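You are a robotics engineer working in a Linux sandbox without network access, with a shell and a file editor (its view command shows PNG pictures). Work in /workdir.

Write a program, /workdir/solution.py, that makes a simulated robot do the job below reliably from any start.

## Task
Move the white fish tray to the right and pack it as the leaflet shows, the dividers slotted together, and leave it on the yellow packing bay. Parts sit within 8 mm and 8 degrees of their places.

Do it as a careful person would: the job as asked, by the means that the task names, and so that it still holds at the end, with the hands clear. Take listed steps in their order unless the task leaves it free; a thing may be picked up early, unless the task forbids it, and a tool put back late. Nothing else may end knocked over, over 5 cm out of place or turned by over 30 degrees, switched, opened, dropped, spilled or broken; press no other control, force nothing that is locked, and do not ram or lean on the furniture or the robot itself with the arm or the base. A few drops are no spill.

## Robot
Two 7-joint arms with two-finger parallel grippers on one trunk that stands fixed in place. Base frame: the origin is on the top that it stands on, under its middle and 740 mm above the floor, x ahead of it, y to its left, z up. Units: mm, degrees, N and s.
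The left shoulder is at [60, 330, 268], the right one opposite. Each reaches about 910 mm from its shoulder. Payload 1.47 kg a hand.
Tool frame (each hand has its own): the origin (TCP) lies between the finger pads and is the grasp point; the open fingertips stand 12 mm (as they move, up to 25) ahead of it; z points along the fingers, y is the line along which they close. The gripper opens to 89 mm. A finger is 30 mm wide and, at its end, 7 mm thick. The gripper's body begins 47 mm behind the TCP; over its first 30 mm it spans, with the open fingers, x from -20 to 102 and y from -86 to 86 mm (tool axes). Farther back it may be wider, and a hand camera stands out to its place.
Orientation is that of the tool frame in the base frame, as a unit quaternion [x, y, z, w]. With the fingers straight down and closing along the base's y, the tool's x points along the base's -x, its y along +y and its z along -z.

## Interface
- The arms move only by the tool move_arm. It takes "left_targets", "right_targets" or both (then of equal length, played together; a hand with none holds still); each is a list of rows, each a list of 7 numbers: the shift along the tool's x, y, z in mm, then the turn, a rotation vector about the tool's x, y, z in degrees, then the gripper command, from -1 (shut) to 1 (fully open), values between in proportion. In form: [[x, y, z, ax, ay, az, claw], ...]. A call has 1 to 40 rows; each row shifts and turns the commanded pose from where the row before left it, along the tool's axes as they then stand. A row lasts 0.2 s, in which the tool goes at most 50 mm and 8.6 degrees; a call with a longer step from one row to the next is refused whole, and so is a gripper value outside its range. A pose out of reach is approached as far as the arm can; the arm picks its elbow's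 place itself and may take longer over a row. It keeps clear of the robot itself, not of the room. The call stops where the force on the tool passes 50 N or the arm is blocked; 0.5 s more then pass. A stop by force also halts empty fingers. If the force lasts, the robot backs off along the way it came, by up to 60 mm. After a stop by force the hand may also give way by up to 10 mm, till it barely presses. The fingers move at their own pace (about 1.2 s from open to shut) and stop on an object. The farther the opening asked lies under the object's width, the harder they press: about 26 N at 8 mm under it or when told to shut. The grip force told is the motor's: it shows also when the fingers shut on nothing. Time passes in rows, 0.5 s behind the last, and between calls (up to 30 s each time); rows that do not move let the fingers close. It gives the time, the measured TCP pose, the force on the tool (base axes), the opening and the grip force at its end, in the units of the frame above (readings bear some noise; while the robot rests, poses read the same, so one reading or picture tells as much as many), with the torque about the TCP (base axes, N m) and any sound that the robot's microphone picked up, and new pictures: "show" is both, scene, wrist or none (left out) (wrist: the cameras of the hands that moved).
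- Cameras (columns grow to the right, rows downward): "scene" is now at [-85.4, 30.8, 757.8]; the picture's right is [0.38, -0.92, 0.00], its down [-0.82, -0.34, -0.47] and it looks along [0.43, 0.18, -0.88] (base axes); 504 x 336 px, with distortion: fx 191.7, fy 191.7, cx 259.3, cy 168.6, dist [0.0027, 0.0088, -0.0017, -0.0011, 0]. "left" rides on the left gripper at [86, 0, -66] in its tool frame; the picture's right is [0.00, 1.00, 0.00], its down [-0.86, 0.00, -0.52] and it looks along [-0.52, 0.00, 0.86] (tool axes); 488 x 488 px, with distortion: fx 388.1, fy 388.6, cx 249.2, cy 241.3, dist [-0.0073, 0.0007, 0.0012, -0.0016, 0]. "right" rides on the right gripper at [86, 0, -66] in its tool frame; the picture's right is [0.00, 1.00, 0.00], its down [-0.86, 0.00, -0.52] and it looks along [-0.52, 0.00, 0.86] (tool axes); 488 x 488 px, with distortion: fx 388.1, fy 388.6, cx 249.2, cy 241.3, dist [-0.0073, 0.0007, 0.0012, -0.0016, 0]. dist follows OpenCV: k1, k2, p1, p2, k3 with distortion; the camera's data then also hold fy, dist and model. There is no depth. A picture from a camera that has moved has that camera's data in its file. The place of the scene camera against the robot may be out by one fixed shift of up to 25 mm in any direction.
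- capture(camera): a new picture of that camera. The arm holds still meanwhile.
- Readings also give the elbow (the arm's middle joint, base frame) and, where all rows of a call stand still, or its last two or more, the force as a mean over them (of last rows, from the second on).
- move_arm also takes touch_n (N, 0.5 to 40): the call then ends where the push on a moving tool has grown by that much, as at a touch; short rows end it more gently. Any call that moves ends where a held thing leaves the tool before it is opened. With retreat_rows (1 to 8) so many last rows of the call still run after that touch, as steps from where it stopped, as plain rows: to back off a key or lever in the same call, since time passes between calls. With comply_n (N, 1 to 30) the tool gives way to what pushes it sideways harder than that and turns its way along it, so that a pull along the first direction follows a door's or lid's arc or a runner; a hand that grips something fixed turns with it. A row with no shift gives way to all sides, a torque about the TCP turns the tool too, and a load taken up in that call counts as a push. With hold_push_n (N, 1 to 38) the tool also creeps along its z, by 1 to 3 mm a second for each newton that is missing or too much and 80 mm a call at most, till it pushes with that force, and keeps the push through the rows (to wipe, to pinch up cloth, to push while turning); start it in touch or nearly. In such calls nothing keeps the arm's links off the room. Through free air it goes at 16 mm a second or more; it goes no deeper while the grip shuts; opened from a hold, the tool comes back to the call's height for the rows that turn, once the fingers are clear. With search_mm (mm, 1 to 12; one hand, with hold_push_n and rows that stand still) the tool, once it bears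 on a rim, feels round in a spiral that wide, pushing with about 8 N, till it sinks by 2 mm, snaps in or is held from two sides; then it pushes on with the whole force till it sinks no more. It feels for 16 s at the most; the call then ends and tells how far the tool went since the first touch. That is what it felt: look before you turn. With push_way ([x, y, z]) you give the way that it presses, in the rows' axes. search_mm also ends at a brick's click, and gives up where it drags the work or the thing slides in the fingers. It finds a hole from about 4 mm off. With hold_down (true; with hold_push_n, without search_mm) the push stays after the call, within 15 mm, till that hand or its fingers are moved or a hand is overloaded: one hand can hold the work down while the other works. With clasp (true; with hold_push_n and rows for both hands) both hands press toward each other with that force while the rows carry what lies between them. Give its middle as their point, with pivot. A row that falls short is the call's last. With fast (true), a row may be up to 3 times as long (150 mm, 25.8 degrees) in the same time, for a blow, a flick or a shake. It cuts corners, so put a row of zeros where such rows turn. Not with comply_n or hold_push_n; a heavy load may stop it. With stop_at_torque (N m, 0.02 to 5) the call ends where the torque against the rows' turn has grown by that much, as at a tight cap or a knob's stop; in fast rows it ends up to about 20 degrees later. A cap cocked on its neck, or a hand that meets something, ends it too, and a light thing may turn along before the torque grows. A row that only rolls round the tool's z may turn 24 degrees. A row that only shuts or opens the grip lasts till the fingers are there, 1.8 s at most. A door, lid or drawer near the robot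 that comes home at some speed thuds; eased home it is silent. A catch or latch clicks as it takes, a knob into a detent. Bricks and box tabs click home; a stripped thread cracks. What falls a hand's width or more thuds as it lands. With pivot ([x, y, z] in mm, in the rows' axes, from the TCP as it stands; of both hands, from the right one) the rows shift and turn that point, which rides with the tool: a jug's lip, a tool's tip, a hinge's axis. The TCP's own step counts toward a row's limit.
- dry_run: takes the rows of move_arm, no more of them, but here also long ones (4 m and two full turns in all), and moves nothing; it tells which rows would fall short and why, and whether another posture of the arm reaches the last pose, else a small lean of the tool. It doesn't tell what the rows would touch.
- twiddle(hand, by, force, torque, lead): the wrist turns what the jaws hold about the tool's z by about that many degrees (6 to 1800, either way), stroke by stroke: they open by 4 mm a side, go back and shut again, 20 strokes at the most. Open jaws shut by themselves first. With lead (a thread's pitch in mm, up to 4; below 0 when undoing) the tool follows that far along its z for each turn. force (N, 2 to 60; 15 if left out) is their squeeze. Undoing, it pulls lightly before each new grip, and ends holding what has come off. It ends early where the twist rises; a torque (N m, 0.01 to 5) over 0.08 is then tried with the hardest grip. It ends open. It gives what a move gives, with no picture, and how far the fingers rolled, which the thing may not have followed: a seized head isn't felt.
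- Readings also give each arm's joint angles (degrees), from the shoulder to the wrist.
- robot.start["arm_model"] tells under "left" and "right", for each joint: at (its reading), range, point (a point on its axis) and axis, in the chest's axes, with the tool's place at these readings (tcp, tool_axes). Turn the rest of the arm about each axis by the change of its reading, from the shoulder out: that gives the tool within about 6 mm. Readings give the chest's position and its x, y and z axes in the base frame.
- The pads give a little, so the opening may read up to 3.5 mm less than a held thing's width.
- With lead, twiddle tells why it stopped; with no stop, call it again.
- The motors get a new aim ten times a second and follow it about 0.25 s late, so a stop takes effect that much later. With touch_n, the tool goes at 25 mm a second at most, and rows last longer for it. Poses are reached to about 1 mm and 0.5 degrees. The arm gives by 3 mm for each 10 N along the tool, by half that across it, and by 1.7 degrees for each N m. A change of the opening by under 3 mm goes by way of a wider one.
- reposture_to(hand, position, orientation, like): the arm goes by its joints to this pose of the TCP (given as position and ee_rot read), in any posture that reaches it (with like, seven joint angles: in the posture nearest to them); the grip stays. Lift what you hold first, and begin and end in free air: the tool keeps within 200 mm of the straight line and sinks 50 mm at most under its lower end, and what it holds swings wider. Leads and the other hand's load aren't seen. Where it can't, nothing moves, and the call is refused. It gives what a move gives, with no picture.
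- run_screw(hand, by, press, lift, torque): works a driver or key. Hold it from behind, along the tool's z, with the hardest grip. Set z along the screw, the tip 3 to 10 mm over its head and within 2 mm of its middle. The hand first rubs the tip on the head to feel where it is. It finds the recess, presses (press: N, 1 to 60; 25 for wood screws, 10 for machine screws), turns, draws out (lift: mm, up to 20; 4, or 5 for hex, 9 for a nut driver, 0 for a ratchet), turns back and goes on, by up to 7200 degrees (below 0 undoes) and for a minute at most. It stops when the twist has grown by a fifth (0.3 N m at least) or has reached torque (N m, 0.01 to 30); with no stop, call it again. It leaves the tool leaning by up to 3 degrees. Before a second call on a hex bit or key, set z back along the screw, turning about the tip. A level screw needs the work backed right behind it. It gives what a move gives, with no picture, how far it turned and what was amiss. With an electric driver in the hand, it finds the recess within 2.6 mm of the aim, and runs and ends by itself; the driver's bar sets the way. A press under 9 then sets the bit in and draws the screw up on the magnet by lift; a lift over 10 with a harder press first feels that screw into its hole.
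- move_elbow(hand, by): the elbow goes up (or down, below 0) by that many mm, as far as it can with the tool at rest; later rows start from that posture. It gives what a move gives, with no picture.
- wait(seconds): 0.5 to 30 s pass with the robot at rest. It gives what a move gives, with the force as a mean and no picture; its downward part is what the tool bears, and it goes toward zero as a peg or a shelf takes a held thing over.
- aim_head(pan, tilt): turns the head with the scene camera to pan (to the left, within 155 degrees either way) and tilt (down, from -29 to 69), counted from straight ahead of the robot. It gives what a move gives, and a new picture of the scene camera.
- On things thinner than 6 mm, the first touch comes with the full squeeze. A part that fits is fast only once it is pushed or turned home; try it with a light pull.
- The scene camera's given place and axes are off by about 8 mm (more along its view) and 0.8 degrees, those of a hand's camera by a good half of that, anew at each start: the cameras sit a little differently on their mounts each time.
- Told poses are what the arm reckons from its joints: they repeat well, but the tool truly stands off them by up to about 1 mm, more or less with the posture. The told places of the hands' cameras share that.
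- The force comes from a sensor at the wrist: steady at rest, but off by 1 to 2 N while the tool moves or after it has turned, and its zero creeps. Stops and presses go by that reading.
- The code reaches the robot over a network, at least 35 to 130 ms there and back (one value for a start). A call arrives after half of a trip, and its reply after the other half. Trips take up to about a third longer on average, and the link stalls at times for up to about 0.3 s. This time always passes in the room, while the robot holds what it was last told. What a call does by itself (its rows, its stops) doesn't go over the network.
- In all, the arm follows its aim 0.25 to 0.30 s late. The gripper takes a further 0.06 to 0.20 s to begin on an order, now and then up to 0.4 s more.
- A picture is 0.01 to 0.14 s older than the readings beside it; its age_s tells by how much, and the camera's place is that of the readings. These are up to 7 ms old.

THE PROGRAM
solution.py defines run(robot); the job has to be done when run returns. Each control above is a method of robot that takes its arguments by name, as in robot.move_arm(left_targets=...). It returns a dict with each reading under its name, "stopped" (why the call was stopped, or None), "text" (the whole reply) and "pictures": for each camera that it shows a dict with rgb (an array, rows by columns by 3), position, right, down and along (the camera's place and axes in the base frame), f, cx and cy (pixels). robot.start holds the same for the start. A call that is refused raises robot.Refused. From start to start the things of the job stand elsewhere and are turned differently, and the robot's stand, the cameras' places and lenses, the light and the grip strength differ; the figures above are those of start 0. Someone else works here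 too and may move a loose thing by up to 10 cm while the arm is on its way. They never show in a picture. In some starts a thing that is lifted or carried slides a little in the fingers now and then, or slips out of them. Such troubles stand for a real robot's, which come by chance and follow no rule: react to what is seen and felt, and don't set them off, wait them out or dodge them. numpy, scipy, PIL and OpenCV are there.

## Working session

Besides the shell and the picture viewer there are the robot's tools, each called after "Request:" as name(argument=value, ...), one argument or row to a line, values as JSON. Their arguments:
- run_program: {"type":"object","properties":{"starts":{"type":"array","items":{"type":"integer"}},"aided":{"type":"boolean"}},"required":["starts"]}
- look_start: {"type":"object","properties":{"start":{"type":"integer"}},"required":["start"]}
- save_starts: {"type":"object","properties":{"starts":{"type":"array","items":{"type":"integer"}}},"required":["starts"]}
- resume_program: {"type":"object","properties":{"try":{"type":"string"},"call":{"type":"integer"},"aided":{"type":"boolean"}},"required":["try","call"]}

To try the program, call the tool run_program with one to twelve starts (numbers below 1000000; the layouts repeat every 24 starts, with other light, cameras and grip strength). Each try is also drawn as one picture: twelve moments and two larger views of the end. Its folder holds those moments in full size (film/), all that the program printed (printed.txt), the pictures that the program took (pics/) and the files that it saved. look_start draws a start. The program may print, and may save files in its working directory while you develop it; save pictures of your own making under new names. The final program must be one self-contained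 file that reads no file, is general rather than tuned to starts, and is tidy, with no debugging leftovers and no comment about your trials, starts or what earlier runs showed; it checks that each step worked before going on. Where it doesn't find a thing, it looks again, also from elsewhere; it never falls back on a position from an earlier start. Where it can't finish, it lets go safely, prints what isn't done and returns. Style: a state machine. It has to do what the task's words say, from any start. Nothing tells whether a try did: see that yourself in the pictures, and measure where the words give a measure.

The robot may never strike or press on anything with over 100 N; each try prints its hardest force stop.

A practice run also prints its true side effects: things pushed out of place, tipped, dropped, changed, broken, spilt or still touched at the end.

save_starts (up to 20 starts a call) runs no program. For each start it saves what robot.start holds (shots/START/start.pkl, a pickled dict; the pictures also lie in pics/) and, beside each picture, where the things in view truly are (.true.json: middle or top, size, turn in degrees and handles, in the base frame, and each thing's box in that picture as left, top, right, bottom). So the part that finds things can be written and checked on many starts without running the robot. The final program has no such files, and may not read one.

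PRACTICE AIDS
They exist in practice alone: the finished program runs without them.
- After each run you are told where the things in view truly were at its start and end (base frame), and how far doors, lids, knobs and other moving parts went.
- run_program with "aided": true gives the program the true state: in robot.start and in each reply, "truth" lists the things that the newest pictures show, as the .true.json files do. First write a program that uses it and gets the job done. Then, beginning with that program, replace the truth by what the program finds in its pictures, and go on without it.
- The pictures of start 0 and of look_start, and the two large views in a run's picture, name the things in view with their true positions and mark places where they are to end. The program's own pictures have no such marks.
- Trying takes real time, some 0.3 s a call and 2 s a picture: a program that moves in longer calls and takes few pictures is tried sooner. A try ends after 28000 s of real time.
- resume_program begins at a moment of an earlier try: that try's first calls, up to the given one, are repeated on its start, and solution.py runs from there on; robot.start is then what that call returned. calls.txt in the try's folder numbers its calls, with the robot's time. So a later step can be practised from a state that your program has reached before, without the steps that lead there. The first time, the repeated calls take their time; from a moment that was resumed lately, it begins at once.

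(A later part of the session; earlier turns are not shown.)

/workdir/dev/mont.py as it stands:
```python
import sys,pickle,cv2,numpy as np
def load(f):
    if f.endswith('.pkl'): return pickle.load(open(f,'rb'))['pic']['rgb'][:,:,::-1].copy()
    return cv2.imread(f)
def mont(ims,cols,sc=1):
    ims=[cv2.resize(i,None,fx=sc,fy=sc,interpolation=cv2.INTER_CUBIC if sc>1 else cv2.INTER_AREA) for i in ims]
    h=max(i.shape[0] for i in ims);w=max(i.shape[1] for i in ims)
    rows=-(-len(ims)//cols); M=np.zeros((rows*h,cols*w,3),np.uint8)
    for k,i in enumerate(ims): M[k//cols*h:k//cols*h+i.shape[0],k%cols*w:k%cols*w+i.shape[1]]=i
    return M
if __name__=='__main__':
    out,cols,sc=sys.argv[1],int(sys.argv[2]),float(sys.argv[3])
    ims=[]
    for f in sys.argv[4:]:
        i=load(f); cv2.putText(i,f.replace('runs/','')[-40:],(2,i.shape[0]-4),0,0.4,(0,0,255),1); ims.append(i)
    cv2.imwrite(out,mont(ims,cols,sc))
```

Request:
run_program(
  starts=[0,2,3,8,11,14],
  aided=true,
)

```text
start 0: the program ran to its end; ended at 275 s after 160 calls; force stops 1, the hardest at 50 N; side effects: none; picture: runs/007_start0/film.png
truly, at the start (base frame, mm): yellow packing bay top [315.0, 275.0, 0.0], turned 90.0 degrees; white fish tray middle [318.0, -71.0, 55.0], turned -171.0 degrees; long divider middle [336.0, 452.0, 35.0], turned -177.0 degrees; short divider middle [335.0, 505.0, 41.0], turned -180.0 degrees; short divider middle [335.0, 539.0, 41.0], turned -180.0 degrees; salmon portion middle [475.0, 602.0, 15.0], turned 172.0 degrees; cod portion middle [322.0, 745.0, 15.0], turned -171.0 degrees; small ice pack middle [459.0, 733.0, 12.0], turned 160.0 degrees; cod portion middle [340.0, 609.0, 15.0], turned -168.0 degrees
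truly, at the end (base frame, mm): yellow packing bay top [315.0, 275.0, 0.0], turned 90.0 degrees; white fish tray middle [340.0, 265.0, 55.0], turned 179.0 degrees; long divider middle [336.0, 266.0, 56.0], turned 179.0 degrees; short divider middle [395.0, 265.0, 56.0], turned -91.0 degrees; short divider middle [278.0, 267.0, 56.0], turned -91.0 degrees; salmon portion middle [224.0, 321.0, 36.0], turned 179.0 degrees; cod portion middle [457.0, 316.0, 36.0], turned 178.0 degrees; small ice pack middle [342.0, 318.0, 33.0], turned 179.0 degrees; salmon portion middle [457.0, 212.0, 36.0], turned 179.0 degrees; cod portion middle [224.0, 216.0, 36.0], turned 178.0 degrees; small ice pack middle [338.0, 214.0, 33.0], turned 179.0 degrees
. ] F [-0.6, 0.3, -0.7] w 57.6 0.0 j [ -9. -14.  10. 132.   2.  61.  -1.] {'stops so far': '1, the hardest at 50 N'}
left 253.1 [335. 605. 380.] [-0. 28.  0.] err [ 1.  -0.4  0.1] [-0.1 -0.1  0.1] F [-0.5, 1.0, -0.4] w 57.6 0.0 j [-36. -33. -16. 128.  14.  66. -55.] {'stops so far': '1, the hardest at 50 N'}
   truth cod [340.0, 609.0, 15.0] -168.0 0
left 255.9 [340.  609.  119.9] [ 12. -15.   0.] err [ 0.1 -0.1 -0.4] [-0.   0.2 -0.3] F [-0.1, -0.6, -0.2] w 75.6 0.0 j [-38.   4.  -4. 129.  -8.  60. -25.] {'stops so far': '1, the hardest at 50 N'}
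   truth cod [340.0, 609.0, 15.0] -168.0 0
left 257.8 [343.8 609.8  39.9] [ 12. -15.   0.] err [-1.  -0.4 -0. ] [ 0.  -0.3 -0. ] F [-0.1, -0.7, -0.2] w 75.6 0.0 j [-37.  15.  -4. 132.  -9.  47. -23.] {'stops so far': '1, the hardest at 50 N'}
left 259.3 [343.8 609.8  39.9] [ 12. -15.   0.] err [-1.  -0.2  0.2] [-0.1 -0.2  0.1] F [0.0, -0.5, 0.3] w 51.9 25.4 j [-37.  15.  -4. 132.  -9.  47. -23.] {'stops so far': '1, the hardest at 50 N'}
left 264.5 [226.3 216.  150. ] [ -1. -15.   0.] err [ 1.   0.  -0.4] [0.5 0.1 0.1] F [-0.3, -0.4, -1.3] w 51.9 25.8 j [ -4. -45.  30. 161.  25.  76.   5.] {'stops so far': '1, the hardest at 50 N'}
   INHAND cod [ 3.4  0.1 25.6] 0.5 0 [109.0, 139.0] [224.0, 216.0, 124.0]
STOP stopped in row 18 (left hand): the force on the tool changed by as much as was asked; the commanded pose now lies on the row's line, as far along as the tool got
left 268.8 [226.3 216.   59.9] [ -1. -15.   0.] err [ 0.6 -0.6 13.4] [-0.2  0.1 -0. ] F [0.4, -0.1, -1.6] w 51.9 25.6 j [ -4. -32.  36. 168.  30.  57.   4.] {'stops so far': '1, the hardest at 50 N'}
left 269.6 [226.9 215.4  76.3] [ -1. -15.   0.] err [-0.6  0.2  0.1] [-0.2  0.1  0.1] F [0.0, -0.1, -1.3] w 51.9 25.2 j [ -4. -33.  36. 168.  30.  58.   4.] {'stops so far': '1, the hardest at 50 N'}
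left 270.7 [226.9 215.4  76.3] [ -1. -15.   0.] err [-0.6  0.2  0.1] [-0.2  0.1  0.1] F [-0.3, 0.0, 0.0] w 57.6 0.0 j [ -4. -33.  36. 168.  30.  58.   4.] {'stops so far': '1, the hardest at 50 N'}
   INHAND cod [ 8.2 -0.3 39.6] -0.8 0 [21.0, 51.0] [224.0, 216.0, 36.0]
left 272.4 [226.3 215.6 220. ] [ -1.2 -14.9   0.1] err [-0.5  0.1 -0.1] [ 0.   0.1 -0.1] F [0.0, -0.2, 0.5] w 57.6 0.0 j [ -4. -49.  25. 152.  21.  90.   6.] {'stops so far': '1, the hardest at 50 N'}
left 274.5 [378.3 266.  399.2] [-0. 20.  0.] err [ 1.4 -0.9 -0.5] [ 0.1 -0.2 -0. ] F [0.2, 1.1, -0.1] w 88.5 0.0 j [-12. -47.  16. 132.  12.  74.  -0.] {'stops so far': '1, the hardest at 50 N'}

start 2: the program ran to its end; ended at 221 s after 128 calls; force stops 0; side effects: ft tray broken; picture: runs/007_start2/film.png
truly, at the start (base frame, mm): yellow packing bay top [365.0, 225.0, 0.0], turned 90.0 degrees; white fish tray middle [290.0, -37.0, 55.0], turned 163.0 degrees; long divider middle [380.0, 395.0, 35.0], turned -179.0 degrees; short divider middle [385.0, 455.0, 41.0], turned -180.0 degrees; short divider middle [385.0, 489.0, 41.0], turned -180.0 degrees; salmon portion middle [533.0, 555.0, 15.0], turned -178.0 degrees; cod portion middle [374.0, 650.0, 15.0], turned 179.0 degrees; small ice pack middle [508.0, 693.0, 12.0], turned 162.0 degrees; salmon portion middle [254.0, 562.0, 15.0], turned -175.0 degrees; cod portion middle [381.0, 563.0, 15.0], turned 177.0 degrees; small ice pack middle [257.0, 685.0, 12.0], turned 178.0 degrees; leaflet middle [69.0, 607.0, 133.0], turned 86.0 degrees
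truly, at the end (base frame, mm): yellow packing bay top [365.0, 225.0, 0.0], turned 90.0 degrees; white fish tray middle [367.0, 226.0, 55.0], turned 180.0 degrees; long divider middle [366.0, 224.0, 56.0], turned -180.0 degrees; short divider middle [385.0, 455.0, 41.0], turned -180.0 degrees; short divider middle [385.0, 489.0, 41.0], turned -180.0 degrees; salmon portion middle [249.0, 274.0, 36.0], turned -161.0 degrees; cod portion middle [248.0, 175.0, 36.0], turned -180.0 degrees; small ice pack middle [365.0, 277.0, 33.0], turned 179.0 degrees; salmon portion middle [482.0, 174.0, 36.0], turned 179.0 degrees; cod portion middle [381.0, 563.0, 15.0], turned 177.0 degrees; small ice pack middle [367.0, 174.0, 33.0], turned -179.0 degrees
1, 0.1, -0.1] w 51.9 27.9 j [-40.  15.  -6. 134.   2.  31. -48.] 
STOP stopped in row 7 (left hand): the held thing left the tool; the commanded pose is now the measured one
left 195.2 [481.7 278.  150. ] [-0. -0.  0.] err [-102.3  360.3   16.3] [-1.6  0.3 -0.1] F [1.2, -1.2, -0.4] w 0.0 17.1 j [-38.  -1.  -6. 128.   0.  52. -46.] 
   INHAND cod [ -0.8 -19.  151.3] -3.4 0 [0.0, 30.0] [380.0, 657.0, 15.0]
left 196.4 [379.4 638.3 220. ] [-1.6  0.3 -0.1] err [-1.4  2.  -0.5] [ 0.3 -0.   0.1] F [0.0, 0.0, -0.3] w 0.0 22.7 j [-38.  -4.  -7. 123.  -0.  61. -45.] 
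left 198.0 [385. 555. 380.] [-0. 28.  0.] err [-0.2 -0.3 -0.3] [0.1 0.  0.2] F [-0.2, 0.0, -0.3] w 0.0 23.0 j [-37. -33.  -5. 131.  18.  62. -48.] 
   truth cod [380.0, 657.0, 15.0] 175.0 0
left 200.1 [380.  657.  119.9] [ -5. -15.   0.] err [0.7 0.2 0.4] [0.1 0.1 0.1] F [0.3, -0.3, 0.4] w 75.2 0.1 j [-38.  13.  -3. 118. -12.  60. -39.] 
   truth cod [380.0, 657.0, 15.0] 175.0 0
left 202.1 [383.9 656.7  39.9] [ -5. -15.   0.] err [-0.6 -1.4 -0.6] [-0.4 -0.1 -0.1] F [0.1, 0.2, -0.5] w 75.2 0.0 j [-37.  22.  -4. 120. -12.  48. -37.] 
left 203.7 [383.9 656.7  39.9] [ -5. -15.   0.] err [-0.6 -1.3 -0.5] [-0.4  0.  -0.1] F [0.2, 0.0, 0.2] w 51.9 27.6 j [-37.  22.  -4. 121. -12.  48. -37.] 
left 210.0 [252.2 174.  150. ] [ -0. -15.   0.] err [ 2.3 -0.6  1.5] [ 0.1 -0.2 -0.5] F [0.0, 0.0, -1.5] w 51.9 27.3 j [ -5. -34.  35. 154.  26.  72.  11.] 
   INHAND cod [ 4.3  0.2 29.4] -0.1 1 [105.0, 138.0] [251.0, 173.0, 122.0]
STOP stopped in row 19 (left hand): the force on the tool changed by as much as was asked; the commanded pose now lies on the row's line, as far along as the tool got
left 214.5 [252.2 174.   59.9] [ -0. -15.   0.] err [-0.2  0.7 13.4] [0.1 0.1 0.1] F [-0.5, 0.3, -1.8] w 51.9 27.7 j [ -6. -22.  41. 160.  28.  53.  12.] 
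left 215.4 [252.  174.7  76.3] [ -0. -15.   0.] err [-0.3  0.2  0.1] [0.1 0.1 0.1] F [0.1, 0.1, -1.4] w 51.9 27.9 j [ -6. -22.  41. 160.  28.  54.  12.] 
left 216.6 [252.  174.7  76.3] [ -0. -15.   0.] err [-0.2  0.1  0.1] [0.1 0.1 0.1] F [0.0, 0.1, 0.1] w 57.6 0.1 j [ -6. -22.  41. 160.  28.  54.  12.] 
   INHAND cod [ 6.7 -0.1 40. ] -0.1 0 [21.0, 51.0] [248.0, 175.0, 36.0]
left 218.4 [251.8 174.8 220. ] [  0.1 -14.9   0.1] err [-0.3  0.1 -0.2] [0.1 0.1 0.1] F [0.0, 0.0, -0.2] w 57.6 0.0 j [ -3. -39.  29. 146.  22.  85.  13.] 
left 220.6 [403.3 226.  399.2] [-0. 20.  0.] err [ 1.4  0.2 -0.1] [-0.1 -0.2  0.1] F [0.0, -0.1, -0.3] w 88.4 0.1 j [-11. -41.  21. 127.  11.  72.   6.]

start 3: the program ran to its end; ended at 275 s after 160 calls; force stops 0; side effects: none; picture: runs/007_start3/film.png
truly, at the start (base frame, mm): yellow packing bay top [315.0, 275.0, 0.0], turned 90.0 degrees; white fish tray middle [301.0, 62.0, 55.0], turned -168.0 degrees; long divider middle [335.0, 471.0, 41.0], turned -180.0 degrees; short divider middle [335.0, 505.0, 41.0], turned -180.0 degrees; short divider middle [335.0, 539.0, 41.0], turned -180.0 degrees; salmon portion middle [485.0, 612.0, 15.0], turned 168.0 degrees; cod portion middle [334.0, 737.0, 15.0], turned 167.0 degrees; small ice pack middle [481.0, 705.0, 12.0], turned 178.0 degrees; salmon portion middle [188.0, 606.0, 15.0], turned 173.0 degrees; cod portion middle [317.0, 606.0, 15.0], turned -179.0 degrees; small ice pack middle [203.0, 714.0, 12.0], turned -143.0 degrees; leaflet middle [1.0, 665.0, 133.0], turned 96.0 degrees
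truly, at the end (base frame, mm): yellow packing bay top [315.0, 275.0, 0.0], turned 90.0 degrees; white fish tray middle [343.0, 269.0, 55.0], turned 179.0 degrees; long divider middle [342.0, 270.0, 56.0], turned 179.0 degrees; short divider middle [401.0, 269.0, 56.0], turned -91.0 degrees; short divider middle [284.0, 271.0, 56.0], turned -91.0 degrees; salmon portion middle [227.0, 324.0, 36.0], turned 179.0 degrees; cod portion middle [460.0, 321.0, 36.0], turned 179.0 degrees; small ice pack middle [345.0, 322.0, 33.0], turned 179.0 degrees; salmon portion middle [458.0, 216.0, 36.0], turned -179.0 degrees; cod portion middle [225.0, 221.0, 36.0], turned -180.0 degrees; small ice pack middle [341.0, 218.0, 33.0], turned 178.0 degrees
4.   1.] 
left 249.5 [459.2 320.4  75.4] [-1. -0.  0.] err [ 0.3  0.1 -0.5] [-0.3 -0.1 -0.2] F [0.1, -0.1, -1.8] w 52.2 27.7 j [ -8.   2.   9. 143.  -0.  35.   0.] 
left 250.7 [459.2 320.4  75.4] [-1. -0.  0.] err [-0.3  0.   0.1] [-0.  -0.   0.1] F [0.4, -0.2, -0.2] w 58.5 0.0 j [ -8.   2.   9. 143.  -1.  35.   1.] 
   INHAND cod [ 1.1 -0.5 39.5] 0.0 0 [21.0, 51.0] [460.0, 321.0, 36.0]
left 252.4 [458.9 320.4 220. ] [-1.  -0.   0.1] err [0.3 0.  0.5] [0.  0.1 0. ] F [-0.1, -0.4, -0.5] w 58.5 0.0 j [ -7. -13.   8. 132.   2.  61.  -1.] 
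left 254.4 [335. 605. 380.] [-0. 28.  0.] err [-0.6 -0.2  0.1] [-0.1  0.2 -0.1] F [-0.4, 0.1, 0.1] w 58.5 0.1 j [-36. -33. -16. 129.  14.  66. -55.] 
   truth cod [317.0, 606.0, 15.0] -179.0 0
left 256.4 [317.  606.  119.9] [  1. -15.   0.] err [-0.6  0.5 -0.3] [ 0.  -0.4  0.1] F [0.4, -0.8, 0.0] w 75.1 0.0 j [-37.   0.  -5. 135. -12.  58. -33.] 
   truth cod [317.0, 606.0, 15.0] -179.0 0
left 258.3 [320.9 606.1  39.9] [  1. -15.   0.] err [ 0.  -0.1  0.5] [-0.1  0.1 -0.1] F [0.6, -0.3, -0.6] w 75.1 0.0 j [-37.  11.  -5. 137. -12.  44. -31.] 
left 260.1 [320.9 606.1  39.9] [  1. -15.   0.] err [0.  0.  0.7] [-0.1  0.2 -0.1] F [0.2, -0.3, 0.1] w 52.2 27.1 j [-37.  11.  -5. 137. -12.  44. -31.] 
left 265.1 [228.3 220.  150. ] [ -1. -15.   0.] err [ 1.4 -0.8 -1. ] [ 0.1 -0.1 -0. ] F [0.4, -0.5, -1.9] w 52.2 27.2 j [ -5. -44.  30. 161.  25.  76.   4.] 
   INHAND cod [ 2.9  0.3 25.1] -0.1 0 [109.0, 139.0] [226.0, 219.0, 124.0]
STOP stopped in row 18 (left hand): the force on the tool changed by as much as was asked; the commanded pose now lies on the row's line, as far along as the tool got
left 269.4 [228.3 220.   59.9] [ -1. -15.   0.] err [ 0.5  0.1 12.9] [ 0.2 -0.1  0. ] F [0.2, -0.4, -1.4] w 52.2 27.5 j [ -6. -32.  37. 168.  30.  57.   3.] 
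left 270.1 [228.8 220.1  75.8] [ -1. -15.   0.] err [-0.7  0.4  0. ] [ 0.1 -0.1 -0. ] F [-0.3, -0.5, -1.2] w 52.2 27.6 j [ -6. -33.  37. 168.  30.  58.   3.] 
left 271.3 [228.8 220.1  75.8] [ -1. -15.   0.] err [-0.6  0.4  0. ] [ 0.1 -0.1 -0. ] F [0.0, 0.0, 0.2] w 58.5 0.1 j [ -6. -33.  37. 168.  30.  58.   3.] 
   INHAND cod [ 7.2 -0.5 39.3] 0.9 0 [21.0, 51.0] [225.0, 221.0, 36.0]
left 273.0 [228.2 220.5 220. ] [ -0.9 -15.1  -0. ] err [-0.6 -0.4 -0.2] [ 0.   0.2 -0.1] F [0.0, -0.3, 0.6] w 58.5 0.2 j [ -6. -49.  25. 152.  21.  90.   5.] 
left 275.0 [380.3 270.  399.2] [-0. 20.  0.] err [ 0.7 -0.7 -0.1] [-0.3 -0.2  0.2] F [-0.6, 0.7, 0.7] w 88.8 0.0 j [-14. -47.  16. 131.  12.  74.  -2.]

start 8: the program ran to its end; ended at 255 s after 160 calls; force stops 1, the hardest at 50 N; side effects: none; picture: runs/007_start8/film.png
truly, at the start (base frame, mm): yellow packing bay top [365.0, 225.0, 0.0], turned 90.0 degrees; white fish tray middle [262.0, -82.0, 55.0], turned -179.0 degrees; long divider middle [416.0, 398.0, 35.0], turned -173.0 degrees; short divider middle [385.0, 455.0, 41.0], turned -180.0 degrees; short divider middle [385.0, 489.0, 41.0], turned -180.0 degrees; salmon portion middle [509.0, 547.0, 15.0], turned 172.0 degrees; cod portion middle [392.0, 656.0, 15.0], turned -180.0 degrees; small ice pack middle [535.0, 642.0, 12.0], turned 169.0 degrees; salmon portion middle [249.0, 544.0, 15.0], turned -168.0 degrees; cod portion middle [391.0, 577.0, 15.0], turned 179.0 degrees; small ice pack middle [251.0, 631.0, 12.0], turned 179.0 degrees; leaflet middle [45.0, 617.0, 133.0], turned 85.0 degrees
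truly, at the end (base frame, mm): yellow packing bay top [365.0, 225.0, 0.0], turned 90.0 degrees; white fish tray middle [397.0, 104.0, 55.0], turned -156.0 degrees; long divider middle [378.0, 143.0, 23.0], turned -155.0 degrees; short divider middle [428.0, 109.0, 49.0], turned -66.0 degrees; short divider middle [321.0, 61.0, 49.0], turned -66.0 degrees; salmon portion middle [250.0, 292.0, 15.0], turned 176.0 degrees; cod portion middle [405.0, 357.0, 18.0], turned 113.0 degrees; small ice pack middle [424.0, 283.0, 12.0], turned -159.0 degrees; salmon portion middle [511.0, 153.0, 39.0], turned -155.0 degrees; cod portion middle [229.0, 226.0, 16.0], turned -162.0 degrees; small ice pack middle [440.0, 30.0, 44.0], turned -156.0 degrees
.6] [-0.   0.1  0. ] F [-0.2, 0.2, -0.1] w 57.7 0.1 j [-12.  -8.  18. 127.   3.  61.   4.] {'stops so far': '1, the hardest at 50 N'}
left 236.9 [385. 555. 380.] [-0. 28.  0.] err [-0.3  0.6  0.1] [-0.1 -0.1 -0.1] F [-0.1, 0.2, -0.5] w 57.7 0.1 j [-38. -33.  -5. 130.  18.  63. -48.] {'stops so far': '1, the hardest at 50 N'}
   truth cod [391.0, 577.0, 15.0] 179.0 0
left 239.0 [391.  577.  119.9] [ -1. -15.   0.] err [0.7 0.1 0.3] [0.3 0.2 0.3] F [0.2, -0.2, 0.2] w 75.7 0.1 j [-37.   7.   5. 126. -10.  60. -27.] {'stops so far': '1, the hardest at 50 N'}
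   truth cod [391.0, 577.0, 15.0] 179.0 0
left 240.9 [394.9 576.9  39.9] [ -1. -15.   0.] err [-0.3 -0.6 -0.1] [-0.2 -0.1 -0.3] F [0.0, -0.2, 0.0] w 75.7 0.0 j [-36.  17.   4. 128. -12.  48. -25.] {'stops so far': '1, the hardest at 50 N'}
left 243.0 [394.9 576.9  39.9] [ -1. -15.   0.] err [-0.4 -0.4  0.1] [-0.2 -0.1 -0.3] F [0.0, -0.2, 0.5] w 51.9 27.9 j [-36.  17.   4. 128. -12.  48. -25.] {'stops so far': '1, the hardest at 50 N'}
left 248.6 [253.2 173.  150. ] [ -0. -15.   0.] err [ 1.2 -0.9  0. ] [-0.2 -0.2 -0. ] F [0.1, 0.3, 1.5] w 51.9 27.5 j [ -7. -34.  38. 154.  27.  72.  10.] {'stops so far': '1, the hardest at 50 N'}
   INHAND cod [ 2.3  1.1 25.3] 0.2 0 [110.0, 140.0] [250.0, 171.0, 125.0]
STOP stopped in row 2 (left hand): the force on the tool changed by as much as was asked; the commanded pose now lies on the row's line, as far along as the tool got
left 249.6 [253.2 173.   59.9] [ -0. -15.   0.] err [ 0.8 -0.5 90.2] [-0.2 -0.2 -0.1] F [0.1, -0.1, -1.5] w 51.9 27.6 j [ -7. -35.  37. 154.  27.  72.  10.] {'stops so far': '1, the hardest at 50 N'}
left 250.4 [254.  172.5 153.1] [ -0. -15.   0.] err [-0.4 -0.1 -0.5] [0.2 0.2 0.5] F [0.1, 0.1, -1.4] w 51.9 27.9 j [ -7. -35.  38. 154.  27.  73.  11.] {'stops so far': '1, the hardest at 50 N'}
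left 251.6 [254.  172.5 153.1] [ -0. -15.   0.] err [-0.2 -0.1 -0.4] [0.2 0.2 0.5] F [0.2, 0.4, -0.1] w 57.7 1.0 j [ -7. -35.  38. 154.  27.  73.  11.] {'stops so far': '1, the hardest at 50 N'}
   INHAND cod [ 2.4 -0.4 28. ] -0.2 7 [104.0, 145.0] [249.0, 173.0, 125.0]
left 252.9 [253.8 172.4 220. ] [  0.2 -14.8   0.5] err [-0.2  0.7  0.1] [ 0.1  0.1 -0.1] F [0.1, 0.3, -0.3] w 57.1 0.0 j [ -6. -40.  32. 146.  24.  85.  12.] {'stops so far': '1, the hardest at 50 N'}
left 254.7 [404.3 225.  399.2] [-0. 20.  0.] err [ 1.4 -0.1  0.4] [ 0.2 -0.4  0.1] F [0.3, 0.3, -0.1] w 88.7 0.0 j [-14. -41.  23. 127.  13.  72.   4.] {'stops so far': '1, the hardest at 50 N'}

start 11: the program ran to its end; ended at 275 s after 160 calls; force stops 0; side effects: none; picture: runs/007_start11/film.png
truly, at the start (base frame, mm): yellow packing bay top [315.0, 275.0, 0.0], turned 90.0 degrees; white fish tray middle [332.0, -31.0, 55.0], turned -177.0 degrees; long divider middle [335.0, 471.0, 41.0], turned -180.0 degrees; short divider middle [335.0, 505.0, 41.0], turned -180.0 degrees; short divider middle [335.0, 539.0, 41.0], turned -180.0 degrees; salmon portion middle [483.0, 604.0, 15.0], turned -164.0 degrees; cod portion middle [329.0, 713.0, 15.0], turned -158.0 degrees; small ice pack middle [480.0, 727.0, 12.0], turned 179.0 degrees; salmon portion middle [185.0, 607.0, 15.0], turned -176.0 degrees; cod portion middle [355.0, 609.0, 15.0], turned -176.0 degrees; small ice pack middle [192.0, 711.0, 12.0], turned 170.0 degrees; leaflet middle [20.0, 661.0, 133.0], turned 90.0 degrees
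truly, at the end (base frame, mm): yellow packing bay top [315.0, 275.0, 0.0], turned 90.0 degrees; white fish tray middle [420.0, 84.0, 55.0], turned -163.0 degrees; long divider middle [424.0, 87.0, 56.0], turned -164.0 degrees; short divider middle [479.0, 102.0, 56.0], turned -73.0 degrees; short divider middle [368.0, 68.0, 98.0], turned -75.0 degrees; salmon portion middle [224.0, 320.0, 15.0], turned -179.0 degrees; cod portion middle [462.0, 315.0, 27.0], turned 178.0 degrees; small ice pack middle [339.0, 284.0, 12.0], turned 167.0 degrees; salmon portion middle [456.0, 211.0, 125.0], turned 180.0 degrees; cod portion middle [223.0, 213.0, 15.0], turned 179.0 degrees; small ice pack middle [364.0, 346.0, 12.0], turned 165.0 degrees
2.  33.   2.] 
left 247.5 [457.  316.9  66.2] [-1. -0.  0.] err [-0.1  0.  -0.1] [-0.1  0.   0. ] F [0.0, -0.3, -1.8] w 51.8 26.4 j [-12.   3.  14. 144.  -1.  33.   2.] 
left 248.7 [457.  316.9  66.2] [-1. -0.  0.] err [ 0.1  0.  -0.1] [-0.1  0.   0. ] F [-0.3, 0.1, -0.2] w 57.6 0.1 j [-12.   3.  14. 144.  -1.  33.   2.] 
   INHAND cod [ 4.9  1.8 39.1] -0.9 15 [0.0, 54.0] [462.0, 315.0, 27.0]
left 250.8 [457.1 316.9 220. ] [-1.1 -0.   0. ] err [ 0.1 -0.4  1.2] [0. 0. 0.] F [0.2, 0.2, -0.9] w 57.6 0.0 j [-11. -14.  12. 132.   3.  61.  -2.] 
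left 252.8 [335. 605. 380.] [-0. 28.  0.] err [0.2 0.6 0.5] [-0.2 -0.1 -0.1] F [0.2, 0.3, -0.2] w 57.6 0.0 j [-36. -32. -16. 128.  14.  66. -55.] 
   truth cod [355.0, 609.0, 15.0] -176.0 0
left 255.6 [355.  609.  119.9] [  4. -15.   0.] err [-0.1  0.4  0.7] [ 0.2  0.3 -0. ] F [-0.1, -0.2, -0.4] w 75.5 0.1 j [-35.   6.  -4. 128.  -9.  59. -29.] 
   truth cod [355.0, 609.0, 15.0] -176.0 0
left 258.3 [358.9 609.3  39.9] [  4. -15.   0.] err [ 0.  -0.9 -0.4] [ 0.2 -0.3  0.3] F [-0.3, 0.3, 0.0] w 75.5 0.1 j [-35.  16.  -4. 130. -11.  47. -27.] 
left 259.9 [358.9 609.3  39.9] [  4. -15.   0.] err [-0.1 -0.8 -0.2] [ 0.1 -0.3  0.2] F [-0.5, -0.1, 0.2] w 51.8 26.3 j [-35.  16.  -4. 130. -10.  47. -27.] 
left 265.3 [226.3 216.  150. ] [ -1. -15.   0.] err [-1.3  0.3 -0.4] [ 0.1  0.1 -0.1] F [-0.6, 0.0, -1.6] w 51.8 26.0 j [ -3. -45.  29. 162.  25.  76.   6.] 
   INHAND cod [ 2.5  0.3 24.8] -0.1 1 [109.0, 141.0] [221.0, 216.0, 125.0]
STOP stopped in row 15 (left hand): the force on the tool changed by as much as was asked; the commanded pose now lies on the row's line, as far along as the tool got
left 268.9 [226.3 216.   59.9] [ -1. -15.   0.] err [ 0.8  0.3 29.7] [ 0.1  0.1 -0.1] F [0.2, -0.1, -1.7] w 51.8 26.1 j [ -4. -36.  35. 167.  29.  62.   4.] 
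left 269.8 [227.1 216.3  92.6] [ -1. -15.   0.] err [ 0.2 -0.6  0.3] [-0.3  0.   0.3] F [0.1, 0.2, -1.7] w 51.8 27.2 j [ -4. -36.  35. 166.  28.  63.   5.] 
left 270.9 [227.1 216.3  92.6] [ -1. -15.   0.] err [ 0.2 -0.5  0.1] [-0.3 -0.1  0.3] F [-0.3, -0.3, 0.0] w 57.6 0.1 j [ -4. -36.  35. 166.  28.  63.   5.] 
   INHAND cod [16.1  3.3 76.1] 0.3 0 [0.0, 30.0] [223.0, 213.0, 15.0]
left 272.6 [227.3 215.8 220. ] [ -1.3 -15.1   0.3] err [-0.7  0.9  0.1] [0.  0.1 0. ] F [0.0, -0.1, -0.5] w 57.6 0.0 j [ -5. -49.  25. 152.  20.  90.   6.] 
left 274.4 [378.3 266.  399.2] [-0. 20.  0.] err [1.2 0.8 0.3] [-0.  -0.2 -0.2] F [0.2, 0.3, -0.1] w 89.0 0.1 j [-13. -47.  16. 132.  12.  74.  -1.]

start 14: the program ran to its end; ended at 258 s after 156 calls; force stops 0; side effects: none; picture: runs/007_start14/film.png
truly, at the start (base frame, mm): yellow packing bay top [365.0, 225.0, 0.0], turned 90.0 degrees; white fish tray middle [320.0, -47.0, 55.0], turned 161.0 degrees; long divider middle [385.0, 421.0, 41.0], turned -180.0 degrees; short divider middle [385.0, 455.0, 41.0], turned -180.0 degrees; short divider middle [385.0, 489.0, 41.0], turned -180.0 degrees; salmon portion middle [511.0, 561.0, 15.0], turned 176.0 degrees; cod portion middle [383.0, 676.0, 15.0], turned -147.0 degrees; small ice pack middle [530.0, 672.0, 12.0], turned 168.0 degrees; salmon portion middle [253.0, 552.0, 15.0], turned -178.0 degrees; cod portion middle [380.0, 560.0, 15.0], turned -177.0 degrees; small ice pack middle [248.0, 644.0, 12.0], turned 174.0 degrees; leaflet middle [62.0, 615.0, 133.0], turned 84.0 degrees
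truly, at the end (base frame, mm): yellow packing bay top [365.0, 225.0, 0.0], turned 90.0 degrees; white fish tray middle [403.0, 75.0, 55.0], turned -150.0 degrees; long divider middle [390.0, 102.0, 23.0], turned -148.0 degrees; short divider middle [421.0, 82.0, 54.0], turned -48.0 degrees; short divider middle [351.0, 46.0, 99.0], turned -60.0 degrees; salmon portion middle [514.0, 554.0, 15.0], turned -177.0 degrees; cod portion middle [492.0, 368.0, 15.0], turned 163.0 degrees; small ice pack middle [366.0, 278.0, 12.0], turned 179.0 degrees; salmon portion middle [485.0, 168.0, 40.0], turned -174.0 degrees; cod portion middle [261.0, 258.0, 15.0], turned 177.0 degrees; small ice pack middle [368.0, 155.0, 48.0], turned -139.0 degrees
 
left 235.0 [482.1 278.4 153.2] [-0. -0.  0.] err [-0.4 -0.2 -0.7] [-0.  -0.3  0.5] F [0.0, 0.1, -1.6] w 51.9 27.7 j [-16.  -3.  24. 133.   1.  50.   6.] 
left 236.2 [482.1 278.4 153.2] [-0. -0.  0.] err [-0.1 -0.1 -0.5] [ 0.1 -0.2  0.5] F [0.1, 0.4, -0.1] w 57.7 0.4 j [-16.  -3.  24. 133.   1.  50.   6.] 
   INHAND cod [-0.9 -1.5 27.7] -0.1 6 [105.0, 144.0] [481.0, 280.0, 125.0]
left 237.6 [482.  278.3 220. ] [ 0.1 -0.2  0.5] err [-0.2  0.3  0.5] [-0.1 -0.  -0.1] F [0.0, 0.0, -0.1] w 57.7 0.0 j [-16.  -8.  22. 127.   3.  61.   4.] 
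left 239.4 [385. 555. 380.] [-0. 28.  0.] err [-0.6  0.   0.4] [-0.   0.4 -0.1] F [-0.4, -0.2, -0.6] w 57.1 0.1 j [-37. -33.  -6. 130.  18.  62. -48.] 
   truth cod [380.0, 560.0, 15.0] -177.0 0
left 241.6 [380.  560.  119.9] [  3. -15.   0.] err [-0.7  1.2 -0.2] [ 0.1 -0.2  0.1] F [0.3, 0.1, 0.1] w 75.7 0.0 j [-38.   4.   6. 129.  -9.  60. -23.] 
   truth cod [380.0, 560.0, 15.0] -177.0 0
left 243.5 [383.9 560.2  39.9] [  3. -15.   0.] err [-0.1 -0.3 -0. ] [-0.  -0.2  0.1] F [0.3, 0.3, -0.1] w 75.1 0.1 j [-37.  15.   5. 132. -12.  48. -20.] 
left 245.7 [383.9 560.2  39.9] [  3. -15.   0.] err [-0.3 -0.1  0.1] [ 0.1 -0.1  0.2] F [0.3, 0.1, 0.3] w 51.9 27.2 j [-37.  15.   5. 132. -12.  48. -20.] 
left 251.2 [253.2 174.  150. ] [ -0. -15.   0.] err [-2.   0.2  0.5] [ 0.  -0.2  0. ] F [0.3, 0.2, -1.2] w 51.9 27.6 j [ -9. -36.  39. 154.  28.  73.   9.] 
   INHAND cod [ 3.6  0.2 25.4] 0.0 0 [110.0, 141.0] [248.0, 174.0, 125.0]
STOP stopped in row 2 (left hand): the force on the tool changed by as much as was asked; the commanded pose now lies on the row's line, as far along as the tool got
left 252.3 [253.2 174.   59.9] [ -0. -15.   0.] err [-1.   0.2 89.9] [ 0.  -0.2  0. ] F [-0.5, 0.1, -0.3] w 51.9 27.7 j [ -9. -36.  39. 154.  28.  73.   9.] 
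left 253.2 [252.2 174.2 152.8] [ -0. -15.   0.] err [ 0.1  0.  -0.2] [ 0.  -0.2  0. ] F [0.0, 0.2, -1.6] w 51.9 27.2 j [ -9. -36.  38. 154.  28.  74.   9.] 
left 254.4 [252.2 174.2 152.8] [ -0. -15.   0.] err [ 0.  -0.1 -0.1] [0.1 0.3 0.2] F [-0.1, 0.1, 0.0] w 57.7 0.0 j [ -8. -37.  39. 154.  28.  74.   9.] 
   INHAND cod [ 43.7 -83.3 131.3] -3.1 180 [0.0, 30.0] [261.0, 258.0, 15.0]
left 255.7 [252.2 174.1 220. ] [  0.1 -14.7   0.2] err [-0.3  0.2  0.5] [ 0.   0.1 -0. ] F [0.1, 0.1, -0.3] w 57.1 0.0 j [ -8. -41.  33. 146.  25.  86.  10.] 
left 258.1 [404.3 226.  399.2] [-0. 20.  0.] err [ 1.   0.8 -1. ] [-0.2 -0.1 -0.3] F [-0.7, -0.2, -0.8] w 88.7 0.1 j [-16. -42.  24. 128.  15.  72.   2.]
```

```bash
cd /workdir; for s in 0 2 8 11 14; do echo "=== $s"; sed 's/  */ /g; s/\. / /g; s/the commanded pose.*//; s/ j .*//; s/stopped in //; s/the force on the tool changed by as much as was asked/touch/' runs/007_start$s/printed.txt | awk '/truth long/{exit} NR>11' | grep -v '^left' | head -12 | cut -c1-140; done
```

```text
=== 0
 truth tray [318.0, -71.0, 55.0] -171.0 0
right 28.6 [ 337.6 -194.5 186 ] [ 9 -0 0.] err [ 0.1 -0.1 0.3] [0.1 0 0.2] F [-1.3, 0.7, -0.4] w 88.8 0.1
 truth tray [318.0, -71.0, 55.0] -171.0 0
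right 30.4 [ 337.6 -194.5 96 ] [ 9 -0 0.] err [0.1 0.3 0 ] [ 0.1 0.1 -0.2] F [-1.2, 0.7, 0.1] w 88.8 0.0
right 32.4 [ 337.6 -194.5 96 ] [ 9 -0 0.] err [-0.2 0.1 0.2] [ 0.1 0.2 -0.2] F [-1.2, 0.6, -0.3] w 23.7 26.1
right 38.0 [341 140 108.] [-0 -0 0.] err [0.5 0 0.6] [ 0.2 -0.2 0.3] F [-1.2, 0.4, -1.0] w 23.7 26.3
 INHAND tray [ 0.2 -125.8 41.4] -0.2 1 [11.0, 126.0] [341.0, 266.0, 68.0]
STOP row 4 (right hand): touch; 
right 39.4 [326 150 96.] [-0 -0 0.] err [12.3 -8.6 13.3] [-0.6 0.2 0.3] F [0.3, 0.0, -0.9] w 23.7 25.5
right 41.0 [326 150 96.] [-0 -0 0.] err [12.2 -8.4 13.3] [-0.1 0.2 0.2] F [-0.3, 0.0, 0.2] w 69.6 0.0
right 42.3 [338.2 141.6 209.3] [-0.1 0.2 0.2] err [ 0 0.2 -0.6] [0 0 0.] F [-0.5, -0.3, 0.0] w 69.6 0.0
right 45.3 [ 380 -300 330.] [-0 -0 0.] err [-0.1 0.1 1.8] [0 0.2 0 ] F [0.0, 0.4, -0.3] w 88.8 0.0
=== 2
 truth tray [290.0, -37.0, 55.0] 163.0 0
right 30.2 [ 253.5 -156.5 186 ] [-17 -0 0.] err [ 0.6 0.1 -1.7] [-0.2 0.6 -0.1] F [0.1, 0.1, 6.4] w 88.9 0.1
 truth tray [290.0, -37.0, 55.0] 163.0 0
right 32.0 [ 253.5 -156.5 96 ] [-17 -0 0.] err [-0.2 0.1 0.4] [-0.1 -0.2 -0.1] F [0.2, 0.1, 6.7] w 88.9 0.0
right 34.4 [ 253.5 -156.5 96 ] [-17 -0 0.] err [-0.1 -0.1 0.4] [-0.1 -0.2 -0 ] F [0.2, -0.2, 6.6] w 22.9 27.8
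right 40.5 [380 90 108.] [-0 -0 0.] err [-2.2 0.5 -0.1] [ 0.3 -0.1 0.1] F [0.2, 0.1, 5.9] w 21.1 28.2
 INHAND tray [ -1 -125.4 41.2] -0.3 0 [11.0, 122.0] [376.0, 216.0, 67.0]
right 42.6 [365 100 96.] [-0 -0 0.] err [0.3 0.3 0.8] [-0.1 -0.1 -0 ] F [-0.4, 0.3, -0.9] w 21.1 27.6
right 44.5 [365 100 96.] [-0 -0 0.] err [0.4 0.6 1 ] [-0.1 -0.1 -0.1] F [0.0, 0.2, -0.1] w 70.4 0.0
right 45.7 [365.4 100.6 197 ] [-0.1 -0.1 -0.1] err [-0.9 -1.1 -0.5] [-0 0.1 0.1] F [0.0, 0.0, -0.6] w 70.4 0.1
right 48.7 [ 380 -300 330.] [-0 -0 0.] err [ 1 0.5 -0.3] [-0.1 -0 0.1] F [-0.2, 0.2, 0.0] w 88.9 0.1
 truth tray [365.0, 226.0, 55.0] 180.0 0
=== 8
 truth tray [262.0, -82.0, 55.0] -179.0 0
right 28.3 [ 264.2 -207 186 ] [ 1 -0 0.] err [-0.6 -1.3 -0.1] [ 0.3 -0 -0.3] F [-6.9, 4.5, 4.4] w 88.7 0.1
 truth tray [262.0, -82.0, 55.0] -179.0 0
right 30.0 [ 264.2 -207 96 ] [ 1 -0 0.] err [-0.1 0.7 -0.3] [-0.3 -0.1 -0.2] F [-6.9, 4.2, 4.3] w 88.7 0.0
right 32.2 [ 264.2 -207 96 ] [ 1 -0 0.] err [0 0.6 0.2] [-0.2 -0.2 0.1] F [-7.0, 4.0, 4.3] w 23.2 28.0
right 38.7 [380 90 108.] [-0 -0 0.] err [-0.2 -0.6 -0.4] [0 0.3 0 ] F [-6.8, 4.2, 2.9] w 22.0 27.1
 INHAND tray [ 1 -125.6 41.6] 0.0 1 [9.0, 124.0] [381.0, 215.0, 66.0]
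right 41.0 [365 100 96.] [-0 -0 0.] err [-0.2 0.1 0.4] [-0 -0.2 0.2] F [0.2, 0.3, -0.5] w 22.0 27.2
right 42.6 [365 100 96.] [-0 -0 0.] err [-0.1 0.1 0.5] [-0 -0.2 0.1] F [0.3, -0.1, 0.2] w 70.5 0.0
right 43.8 [364.9 100.1 196.5] [-0 -0.2 0.1] err [-0.5 -0.1 -0.5] [-0 -0 0.1] F [0.4, 0.0, 0.3] w 70.5 0.0
right 46.6 [ 380 -300 330.] [-0 -0 0.] err [0.8 0.4 2.2] [0.1 0 0 ] F [0.2, -0.3, 0.5] w 88.7 0.1
 truth tray [366.0, 225.0, 55.0] -180.0 0
=== 11
 truth tray [332.0, -31.0, 55.0] -177.0 0
right 28.2 [ 338.5 -155.8 186 ] [ 3 -0 0.] err [-0.5 -0.7 0.9] [-0.3 -0.2 -0.1] F [-5.1, -4.9, 2.9] w 89.0 0.1
 truth tray [332.0, -31.0, 55.0] -177.0 0
right 30.1 [ 338.5 -155.8 96 ] [ 3 -0 0.] err [ 0.3 -0.4 -0.7] [-0.1 -0.3 0.1] F [-4.8, -5.1, 3.2] w 89.0 0.1
right 32.2 [ 338.5 -155.8 96 ] [ 3 -0 0.] err [ 0.4 -0.3 0 ] [-0 -0.3 0 ] F [-4.9, -5.3, 2.8] w 23.7 26.8
right 37.5 [341 140 108.] [-0 -0 0.] err [-0.1 0.8 0.5] [0.1 0.5 0.1] F [-4.2, -5.2, 1.7] w 23.0 26.5
 INHAND tray [ 0 -125.1 40.8] -0.1 1 [11.0, 125.0] [341.0, 266.0, 68.0]
STOP row 4 (right hand): touch; 
right 39.0 [326 150 96.] [-0 -0 0.] err [11.8 -7.6 11.8] [-0.8 0.5 0.3] F [1.5, 0.5, -1.0] w 23.0 26.7
right 41.2 [326 150 96.] [-0 -0 0.] err [11.5 -7.8 12.5] [-0.2 0.1 -0.2] F [0.1, 0.1, 0.0] w 70.1 0.1
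right 42.4 [337.5 142.2 208.5] [-0.2 0.1 -0.2] err [ 0.3 -0.1 -0.6] [ 0 -0 0.1] F [-0.3, -0.2, -0.3] w 70.1 0.0
right 45.5 [ 380 -300 330.] [ 0 -0 0.] err [ 1.5 0.1 -1.2] [0 0.1 0.3] F [0.3, 0.1, 0.1] w 89.0 0.0
=== 14
 truth tray [320.0, -47.0, 55.0] 161.0 0
right 28.2 [ 279.3 -165.2 186 ] [-19 -0 0.] err [-0.9 0.3 0.5] [-0.2 -0.1 -0.4] F [1.2, -5.9, 6.0] w 88.7 0.0
 truth tray [320.0, -47.0, 55.0] 161.0 0
right 30.2 [ 279.3 -165.2 96 ] [-19 -0 0.] err [-0.1 0.6 0.6] [-0.1 -0.3 0.4] F [1.1, -5.9, 6.1] w 88.7 0.0
right 32.2 [ 279.3 -165.2 96 ] [-19 -0 0.] err [-0.2 0.5 0.6] [-0 -0.2 0.5] F [1.1, -6.3, 6.7] w 23.2 27.9
right 38.1 [380 90 108.] [-0 -0 0.] err [ 0.8 -0.1 -1.5] [ 0.2 -0.2 0 ] F [1.1, -5.8, 5.5] w 22.9 28.1
 INHAND tray [ 0.9 -126.1 42.5] -0.2 0 [8.0, 120.0] [381.0, 216.0, 64.0]
right 40.4 [365 100 96.] [-0 -0 0.] err [-0.6 0.4 1.1] [-0.3 -0 0.3] F [0.2, -0.5, 0.1] w 22.9 28.0
right 42.3 [365 100 96.] [-0 -0 0.] err [-0.8 0.3 0.6] [-0.3 0.1 -0.2] F [0.0, -0.1, -0.4] w 69.9 0.0
right 43.5 [364.2 100.3 196.6] [-0.3 0.1 -0.2] err [-0.1 -0.2 0.1] [0.1 0.2 0.2] F [-0.5, -0.1, -0.3] w 69.9 0.1
right 46.5 [ 380 -300 330.] [-0 -0 0.] err [ 0.7 -0.6 1 ] [-0.1 -0.1 -0.2] F [0.0, 0.2, -0.2] w 88.7 0.0
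 truth tray [366.0, 226.0, 55.0] 180.0 0
```

```bash
cd /workdir && f(){ sed 's/  */ /g; s/\. / /g; s/the commanded pose.*//; s/ j .*//; s/stopped in //; s/the force on the tool changed by as much as was asked/touch/' runs/007_start$1/printed.txt; }; echo == 8; f 8 | awk '/truth long/{p=1} p' | head -16 | cut -c1-140; echo == 2;  f 2 | awk '/truth long/{p=1} p' | grep -E -A1 "STOP" | grep -v '^--' | sed 's/\] \[[^]]*\] F/] F/' | cut -c1-130; for s in 0 3 8 11 14; do echo == $s; f $s | grep -E "STOP|INHAND (long|short)" | grep -v touch | uniq | cut -c1-140; done; cd runs; python3 ../dev/mont.py ../pics/a.png 4 0.9 007_start8/snap*trayon* 007_start8/snap*long_above* 007_start8/snap*long_side* 007_start8/snap*long_done* 007_start3/snap*short_side* 007_start3/snap*trayheld* 007_start3/snap*end* 007_start2/snap*trayon* 007_start2/snap*short_above* 007_start2/snap*end* $(ls 007_start3/snap*short_above* | tail -1)
```

```text
== 8
 truth long [416.0, 398.0, 35.0] -173.0 0
left 53.3 [416 398 130.] [ 7 -0 0.] err [0.4 0 0.2] [-0.1 -0.1 -0.1] F [1.4, 0.5, 2.0] w 26.7 0.0
 truth long [416.0, 398.0, 35.0] -173.0 0
left 54.9 [416 398 68.] [ 7 -0 0.] err [1.7 1.8 4.1] [ 0.3 0.4 -0.7] F [-1.0, 1.9, 11.7] w 26.7 0.7
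left 56.2 [416 398 68.] [ 7 -0 0.] err [1.8 1.5 3.9] [ 0.2 0.5 -0.8] F [0.8, 1.2, 3.4] w 8.7 0.0
left 60.5 [366 225 188.] [-0 -0 0.] err [-0.2 0.5 -0.6] [0.1 0.1 0.1] F [1.3, 0.5, 1.9] w 4.1 25.6
 INHAND long [-1.9 0.6 46.4] -0.1 0 [105.0, 178.0] [364.0, 225.0, 141.0]
right 64.2 [432.6 129.9 296.4] [-55 -15 -0.] err [ 0.5 -0.5 0.4] [-0 -0.2 -0.1] F [1.6, -0.9, -0.2] w 88.7 0.0
right 67.0 [ 420 -150 300.] [-40 -0 0.] err [-0.2 1.8 0.9] [-0.2 0.3 -0 ] F [0.6, -0.7, 0.3] w 88.7 0.2
 INHAND long [-2 0.5 45.4] -0.1 0 [105.0, 178.0] [364.0, 225.0, 142.0]
left 68.4 [366 225 168.] [-0 -0 0.] err [-0.1 -0.4 -0.3] [0.1 0.1 0.1] F [0.2, 0.2, 0.1] w 4.1 25.8
left 69.2 [366 225 164.] [-0 -0 0.] err [0 0 0.3] [-0.3 -0.3 -0.1] F [0.0, -0.1, -0.4] w 4.1 26.2
STOP row 23 (left hand): touch; 
left 74.4 [366 225 84.] [-0 -0 0.] err [ 0.6 0.6 17.9] [0.1 0.5 0.1] F [0.2, 0.0, 0.4] w 4.1 25.5
left 75.8 [366 225 84.] [-0 -0 0.] err [ 0.1 0.1 18.1] [ 0.1 -0 -0.1] F [0.0, -0.2, 0.1] w 24.1 0.0
left 77.2 [366.1 225.1 172.1] [-0 -0 0.] err [-0.1 -0.4 0.1] [ 0.1 0.1 -0.1] F [0.1, 0.0, -0.1] w 24.1 0.1
== 2
STOP row 27 (left hand): touch; 
left 77.4 [365 226 84.] [-0 -0 0.] err [ 0.8 -0.5 6.1] F [-0.2, 0.0, 0.6] w 4.0 25.9
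STOP row 7 (left hand): the held thing left the tool; 
left 93.0 [423.4 225 188 ] [90 -0 0.] err [-37.4 230.5 -3.2] F [0.3, 0.6, 0.8] w 0.0 22.0
STOP row 19 (left hand): touch; 
left 113.2 [365 174 53.9] [-0 -0 0.] err [ 0 0.1 17.1] F [0.2, -0.1, -0.9] w 53.9 27.1
STOP row 8 (left hand): touch; 
left 136.4 [365 278 53.9] [-0 -0 0.] err [ 0 -0.3 70.6] F [-0.7, -0.3, 0.4] w 53.9 27.3
STOP row 19 (left hand): touch; 
left 159.9 [481.7 174 59.9] [-0 -0 0.] err [ 0.1 0.6 10.1] F [0.0, 0.4, -1.2] w 51.9 27.5
STOP row 1 (left hand): touch; 
left 180.7 [252.2 278 59.9] [ -0 -15 0.] err [ 0 0 89.9] F [0.2, -0.1, -0.1] w 51.9 27.4
STOP row 7 (left hand): the held thing left the tool; 
left 195.2 [481.7 278 150 ] [-0 -0 0.] err [-102.3 360.3 16.3] F [1.2, -1.2, -0.4] w 0.0 17.1
STOP row 19 (left hand): touch; 
left 214.5 [252.2 174 59.9] [ -0 -15 0.] err [-0.2 0.7 13.4] F [-0.5, 0.3, -1.8] w 51.9 27.7
== 0
 INHAND long [-0.9 0.2 51 ] 0.3 0 [101.0, 171.0] [339.0, 265.0, 136.0]
 INHAND long [-0.8 0.6 51 ] 0.3 0 [101.0, 172.0] [339.0, 265.0, 136.0]
 INHAND short [-0.3 -0.2 31.9] -0.4 0 [121.0, 192.0] [398.0, 265.0, 157.0]
 INHAND short [ 0.3 0.1 31.9] -0.4 0 [121.0, 192.0] [398.0, 266.0, 157.0]
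 INHAND short [ 0.7 0.5 33.9] -0.2 1 [116.0, 188.0] [278.0, 267.0, 152.0]
 INHAND short [ 0.2 0.2 34.2] -0.0 1 [116.0, 188.0] [278.0, 267.0, 152.0]
== 3
 INHAND long [-0.4 -0.3 33.7] -0.1 0 [119.0, 190.0] [342.0, 271.0, 154.0]
 INHAND long [ 0.3 -0.2 33.1] -0.1 0 [119.0, 190.0] [343.0, 271.0, 155.0]
 INHAND short [ 0.5 0.5 33.7] -0.0 0 [120.0, 191.0] [401.0, 270.0, 155.0]
 INHAND short [ 0.5 0.6 33.4] -0.0 0 [120.0, 191.0] [401.0, 270.0, 155.0]
 INHAND short [ 0.2 0.8 32.4] -0.2 0 [118.0, 190.0] [286.0, 272.0, 154.0]
 INHAND short [ 0.3 0.6 32.4] -0.2 0 [118.0, 190.0] [286.0, 272.0, 154.0]
== 8
 INHAND long [-1.9 0.6 46.4] -0.1 0 [105.0, 178.0] [364.0, 225.0, 141.0]
 INHAND long [-2 0.5 45.4] -0.1 0 [105.0, 178.0] [364.0, 225.0, 142.0]
 INHAND short [-0.6 0.2 32.4] 0.3 0 [122.0, 193.0] [424.0, 225.0, 157.0]
 INHAND short [-0.7 0.5 32.4] -0.2 0 [122.0, 193.0] [424.0, 225.0, 157.0]
 INHAND short [-0.5 -0.4 32.9] -0.1 1 [119.0, 191.0] [309.0, 233.0, 155.0]
 INHAND short [-0.6 -0.4 32.8] -0.1 1 [119.0, 191.0] [309.0, 233.0, 155.0]
== 11
 INHAND long [ 0 0.1 33.4] 0.4 0 [118.0, 189.0] [340.0, 265.0, 154.0]
 INHAND long [-0.7 0.2 33.3] 0.4 0 [119.0, 189.0] [339.0, 265.0, 154.0]
 INHAND short [ 0.5 0.5 33.2] 0.1 0 [119.0, 190.0] [400.0, 267.0, 155.0]
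 INHAND short [ 0.4 -0.4 33.3] 0.1 0 [119.0, 190.0] [399.0, 267.0, 155.0]
 INHAND short [ 0.1 0.2 32 ] -0.0 0 [121.0, 192.0] [283.0, 270.0, 157.0]
 INHAND short [-0.2 0.1 32.1] -0.0 0 [122.0, 192.0] [283.0, 270.0, 157.0]
== 14
 INHAND long [ 0 -0.7 32.8] 0.2 0 [119.0, 191.0] [366.0, 226.0, 155.0]
 INHAND long [ 0 -0.2 32.9] 0.2 0 [119.0, 192.0] [366.0, 226.0, 155.0]
 INHAND short [ 0.7 0.2 33.3] -0.4 0 [118.0, 189.0] [424.0, 227.0, 154.0]
 INHAND short [ 0.1 0.3 33.2] -0.4 0 [118.0, 189.0] [424.0, 227.0, 154.0]
 INHAND short [ 0.7 0.1 31.5] 0.2 0 [121.0, 192.0] [309.0, 231.0, 157.0]
 INHAND short [ 1.3 0.2 31.2] 0.2 0 [121.0, 192.0] [309.0, 232.0, 157.0]
STOP row 8 (left hand): the held thing left the tool; 
```

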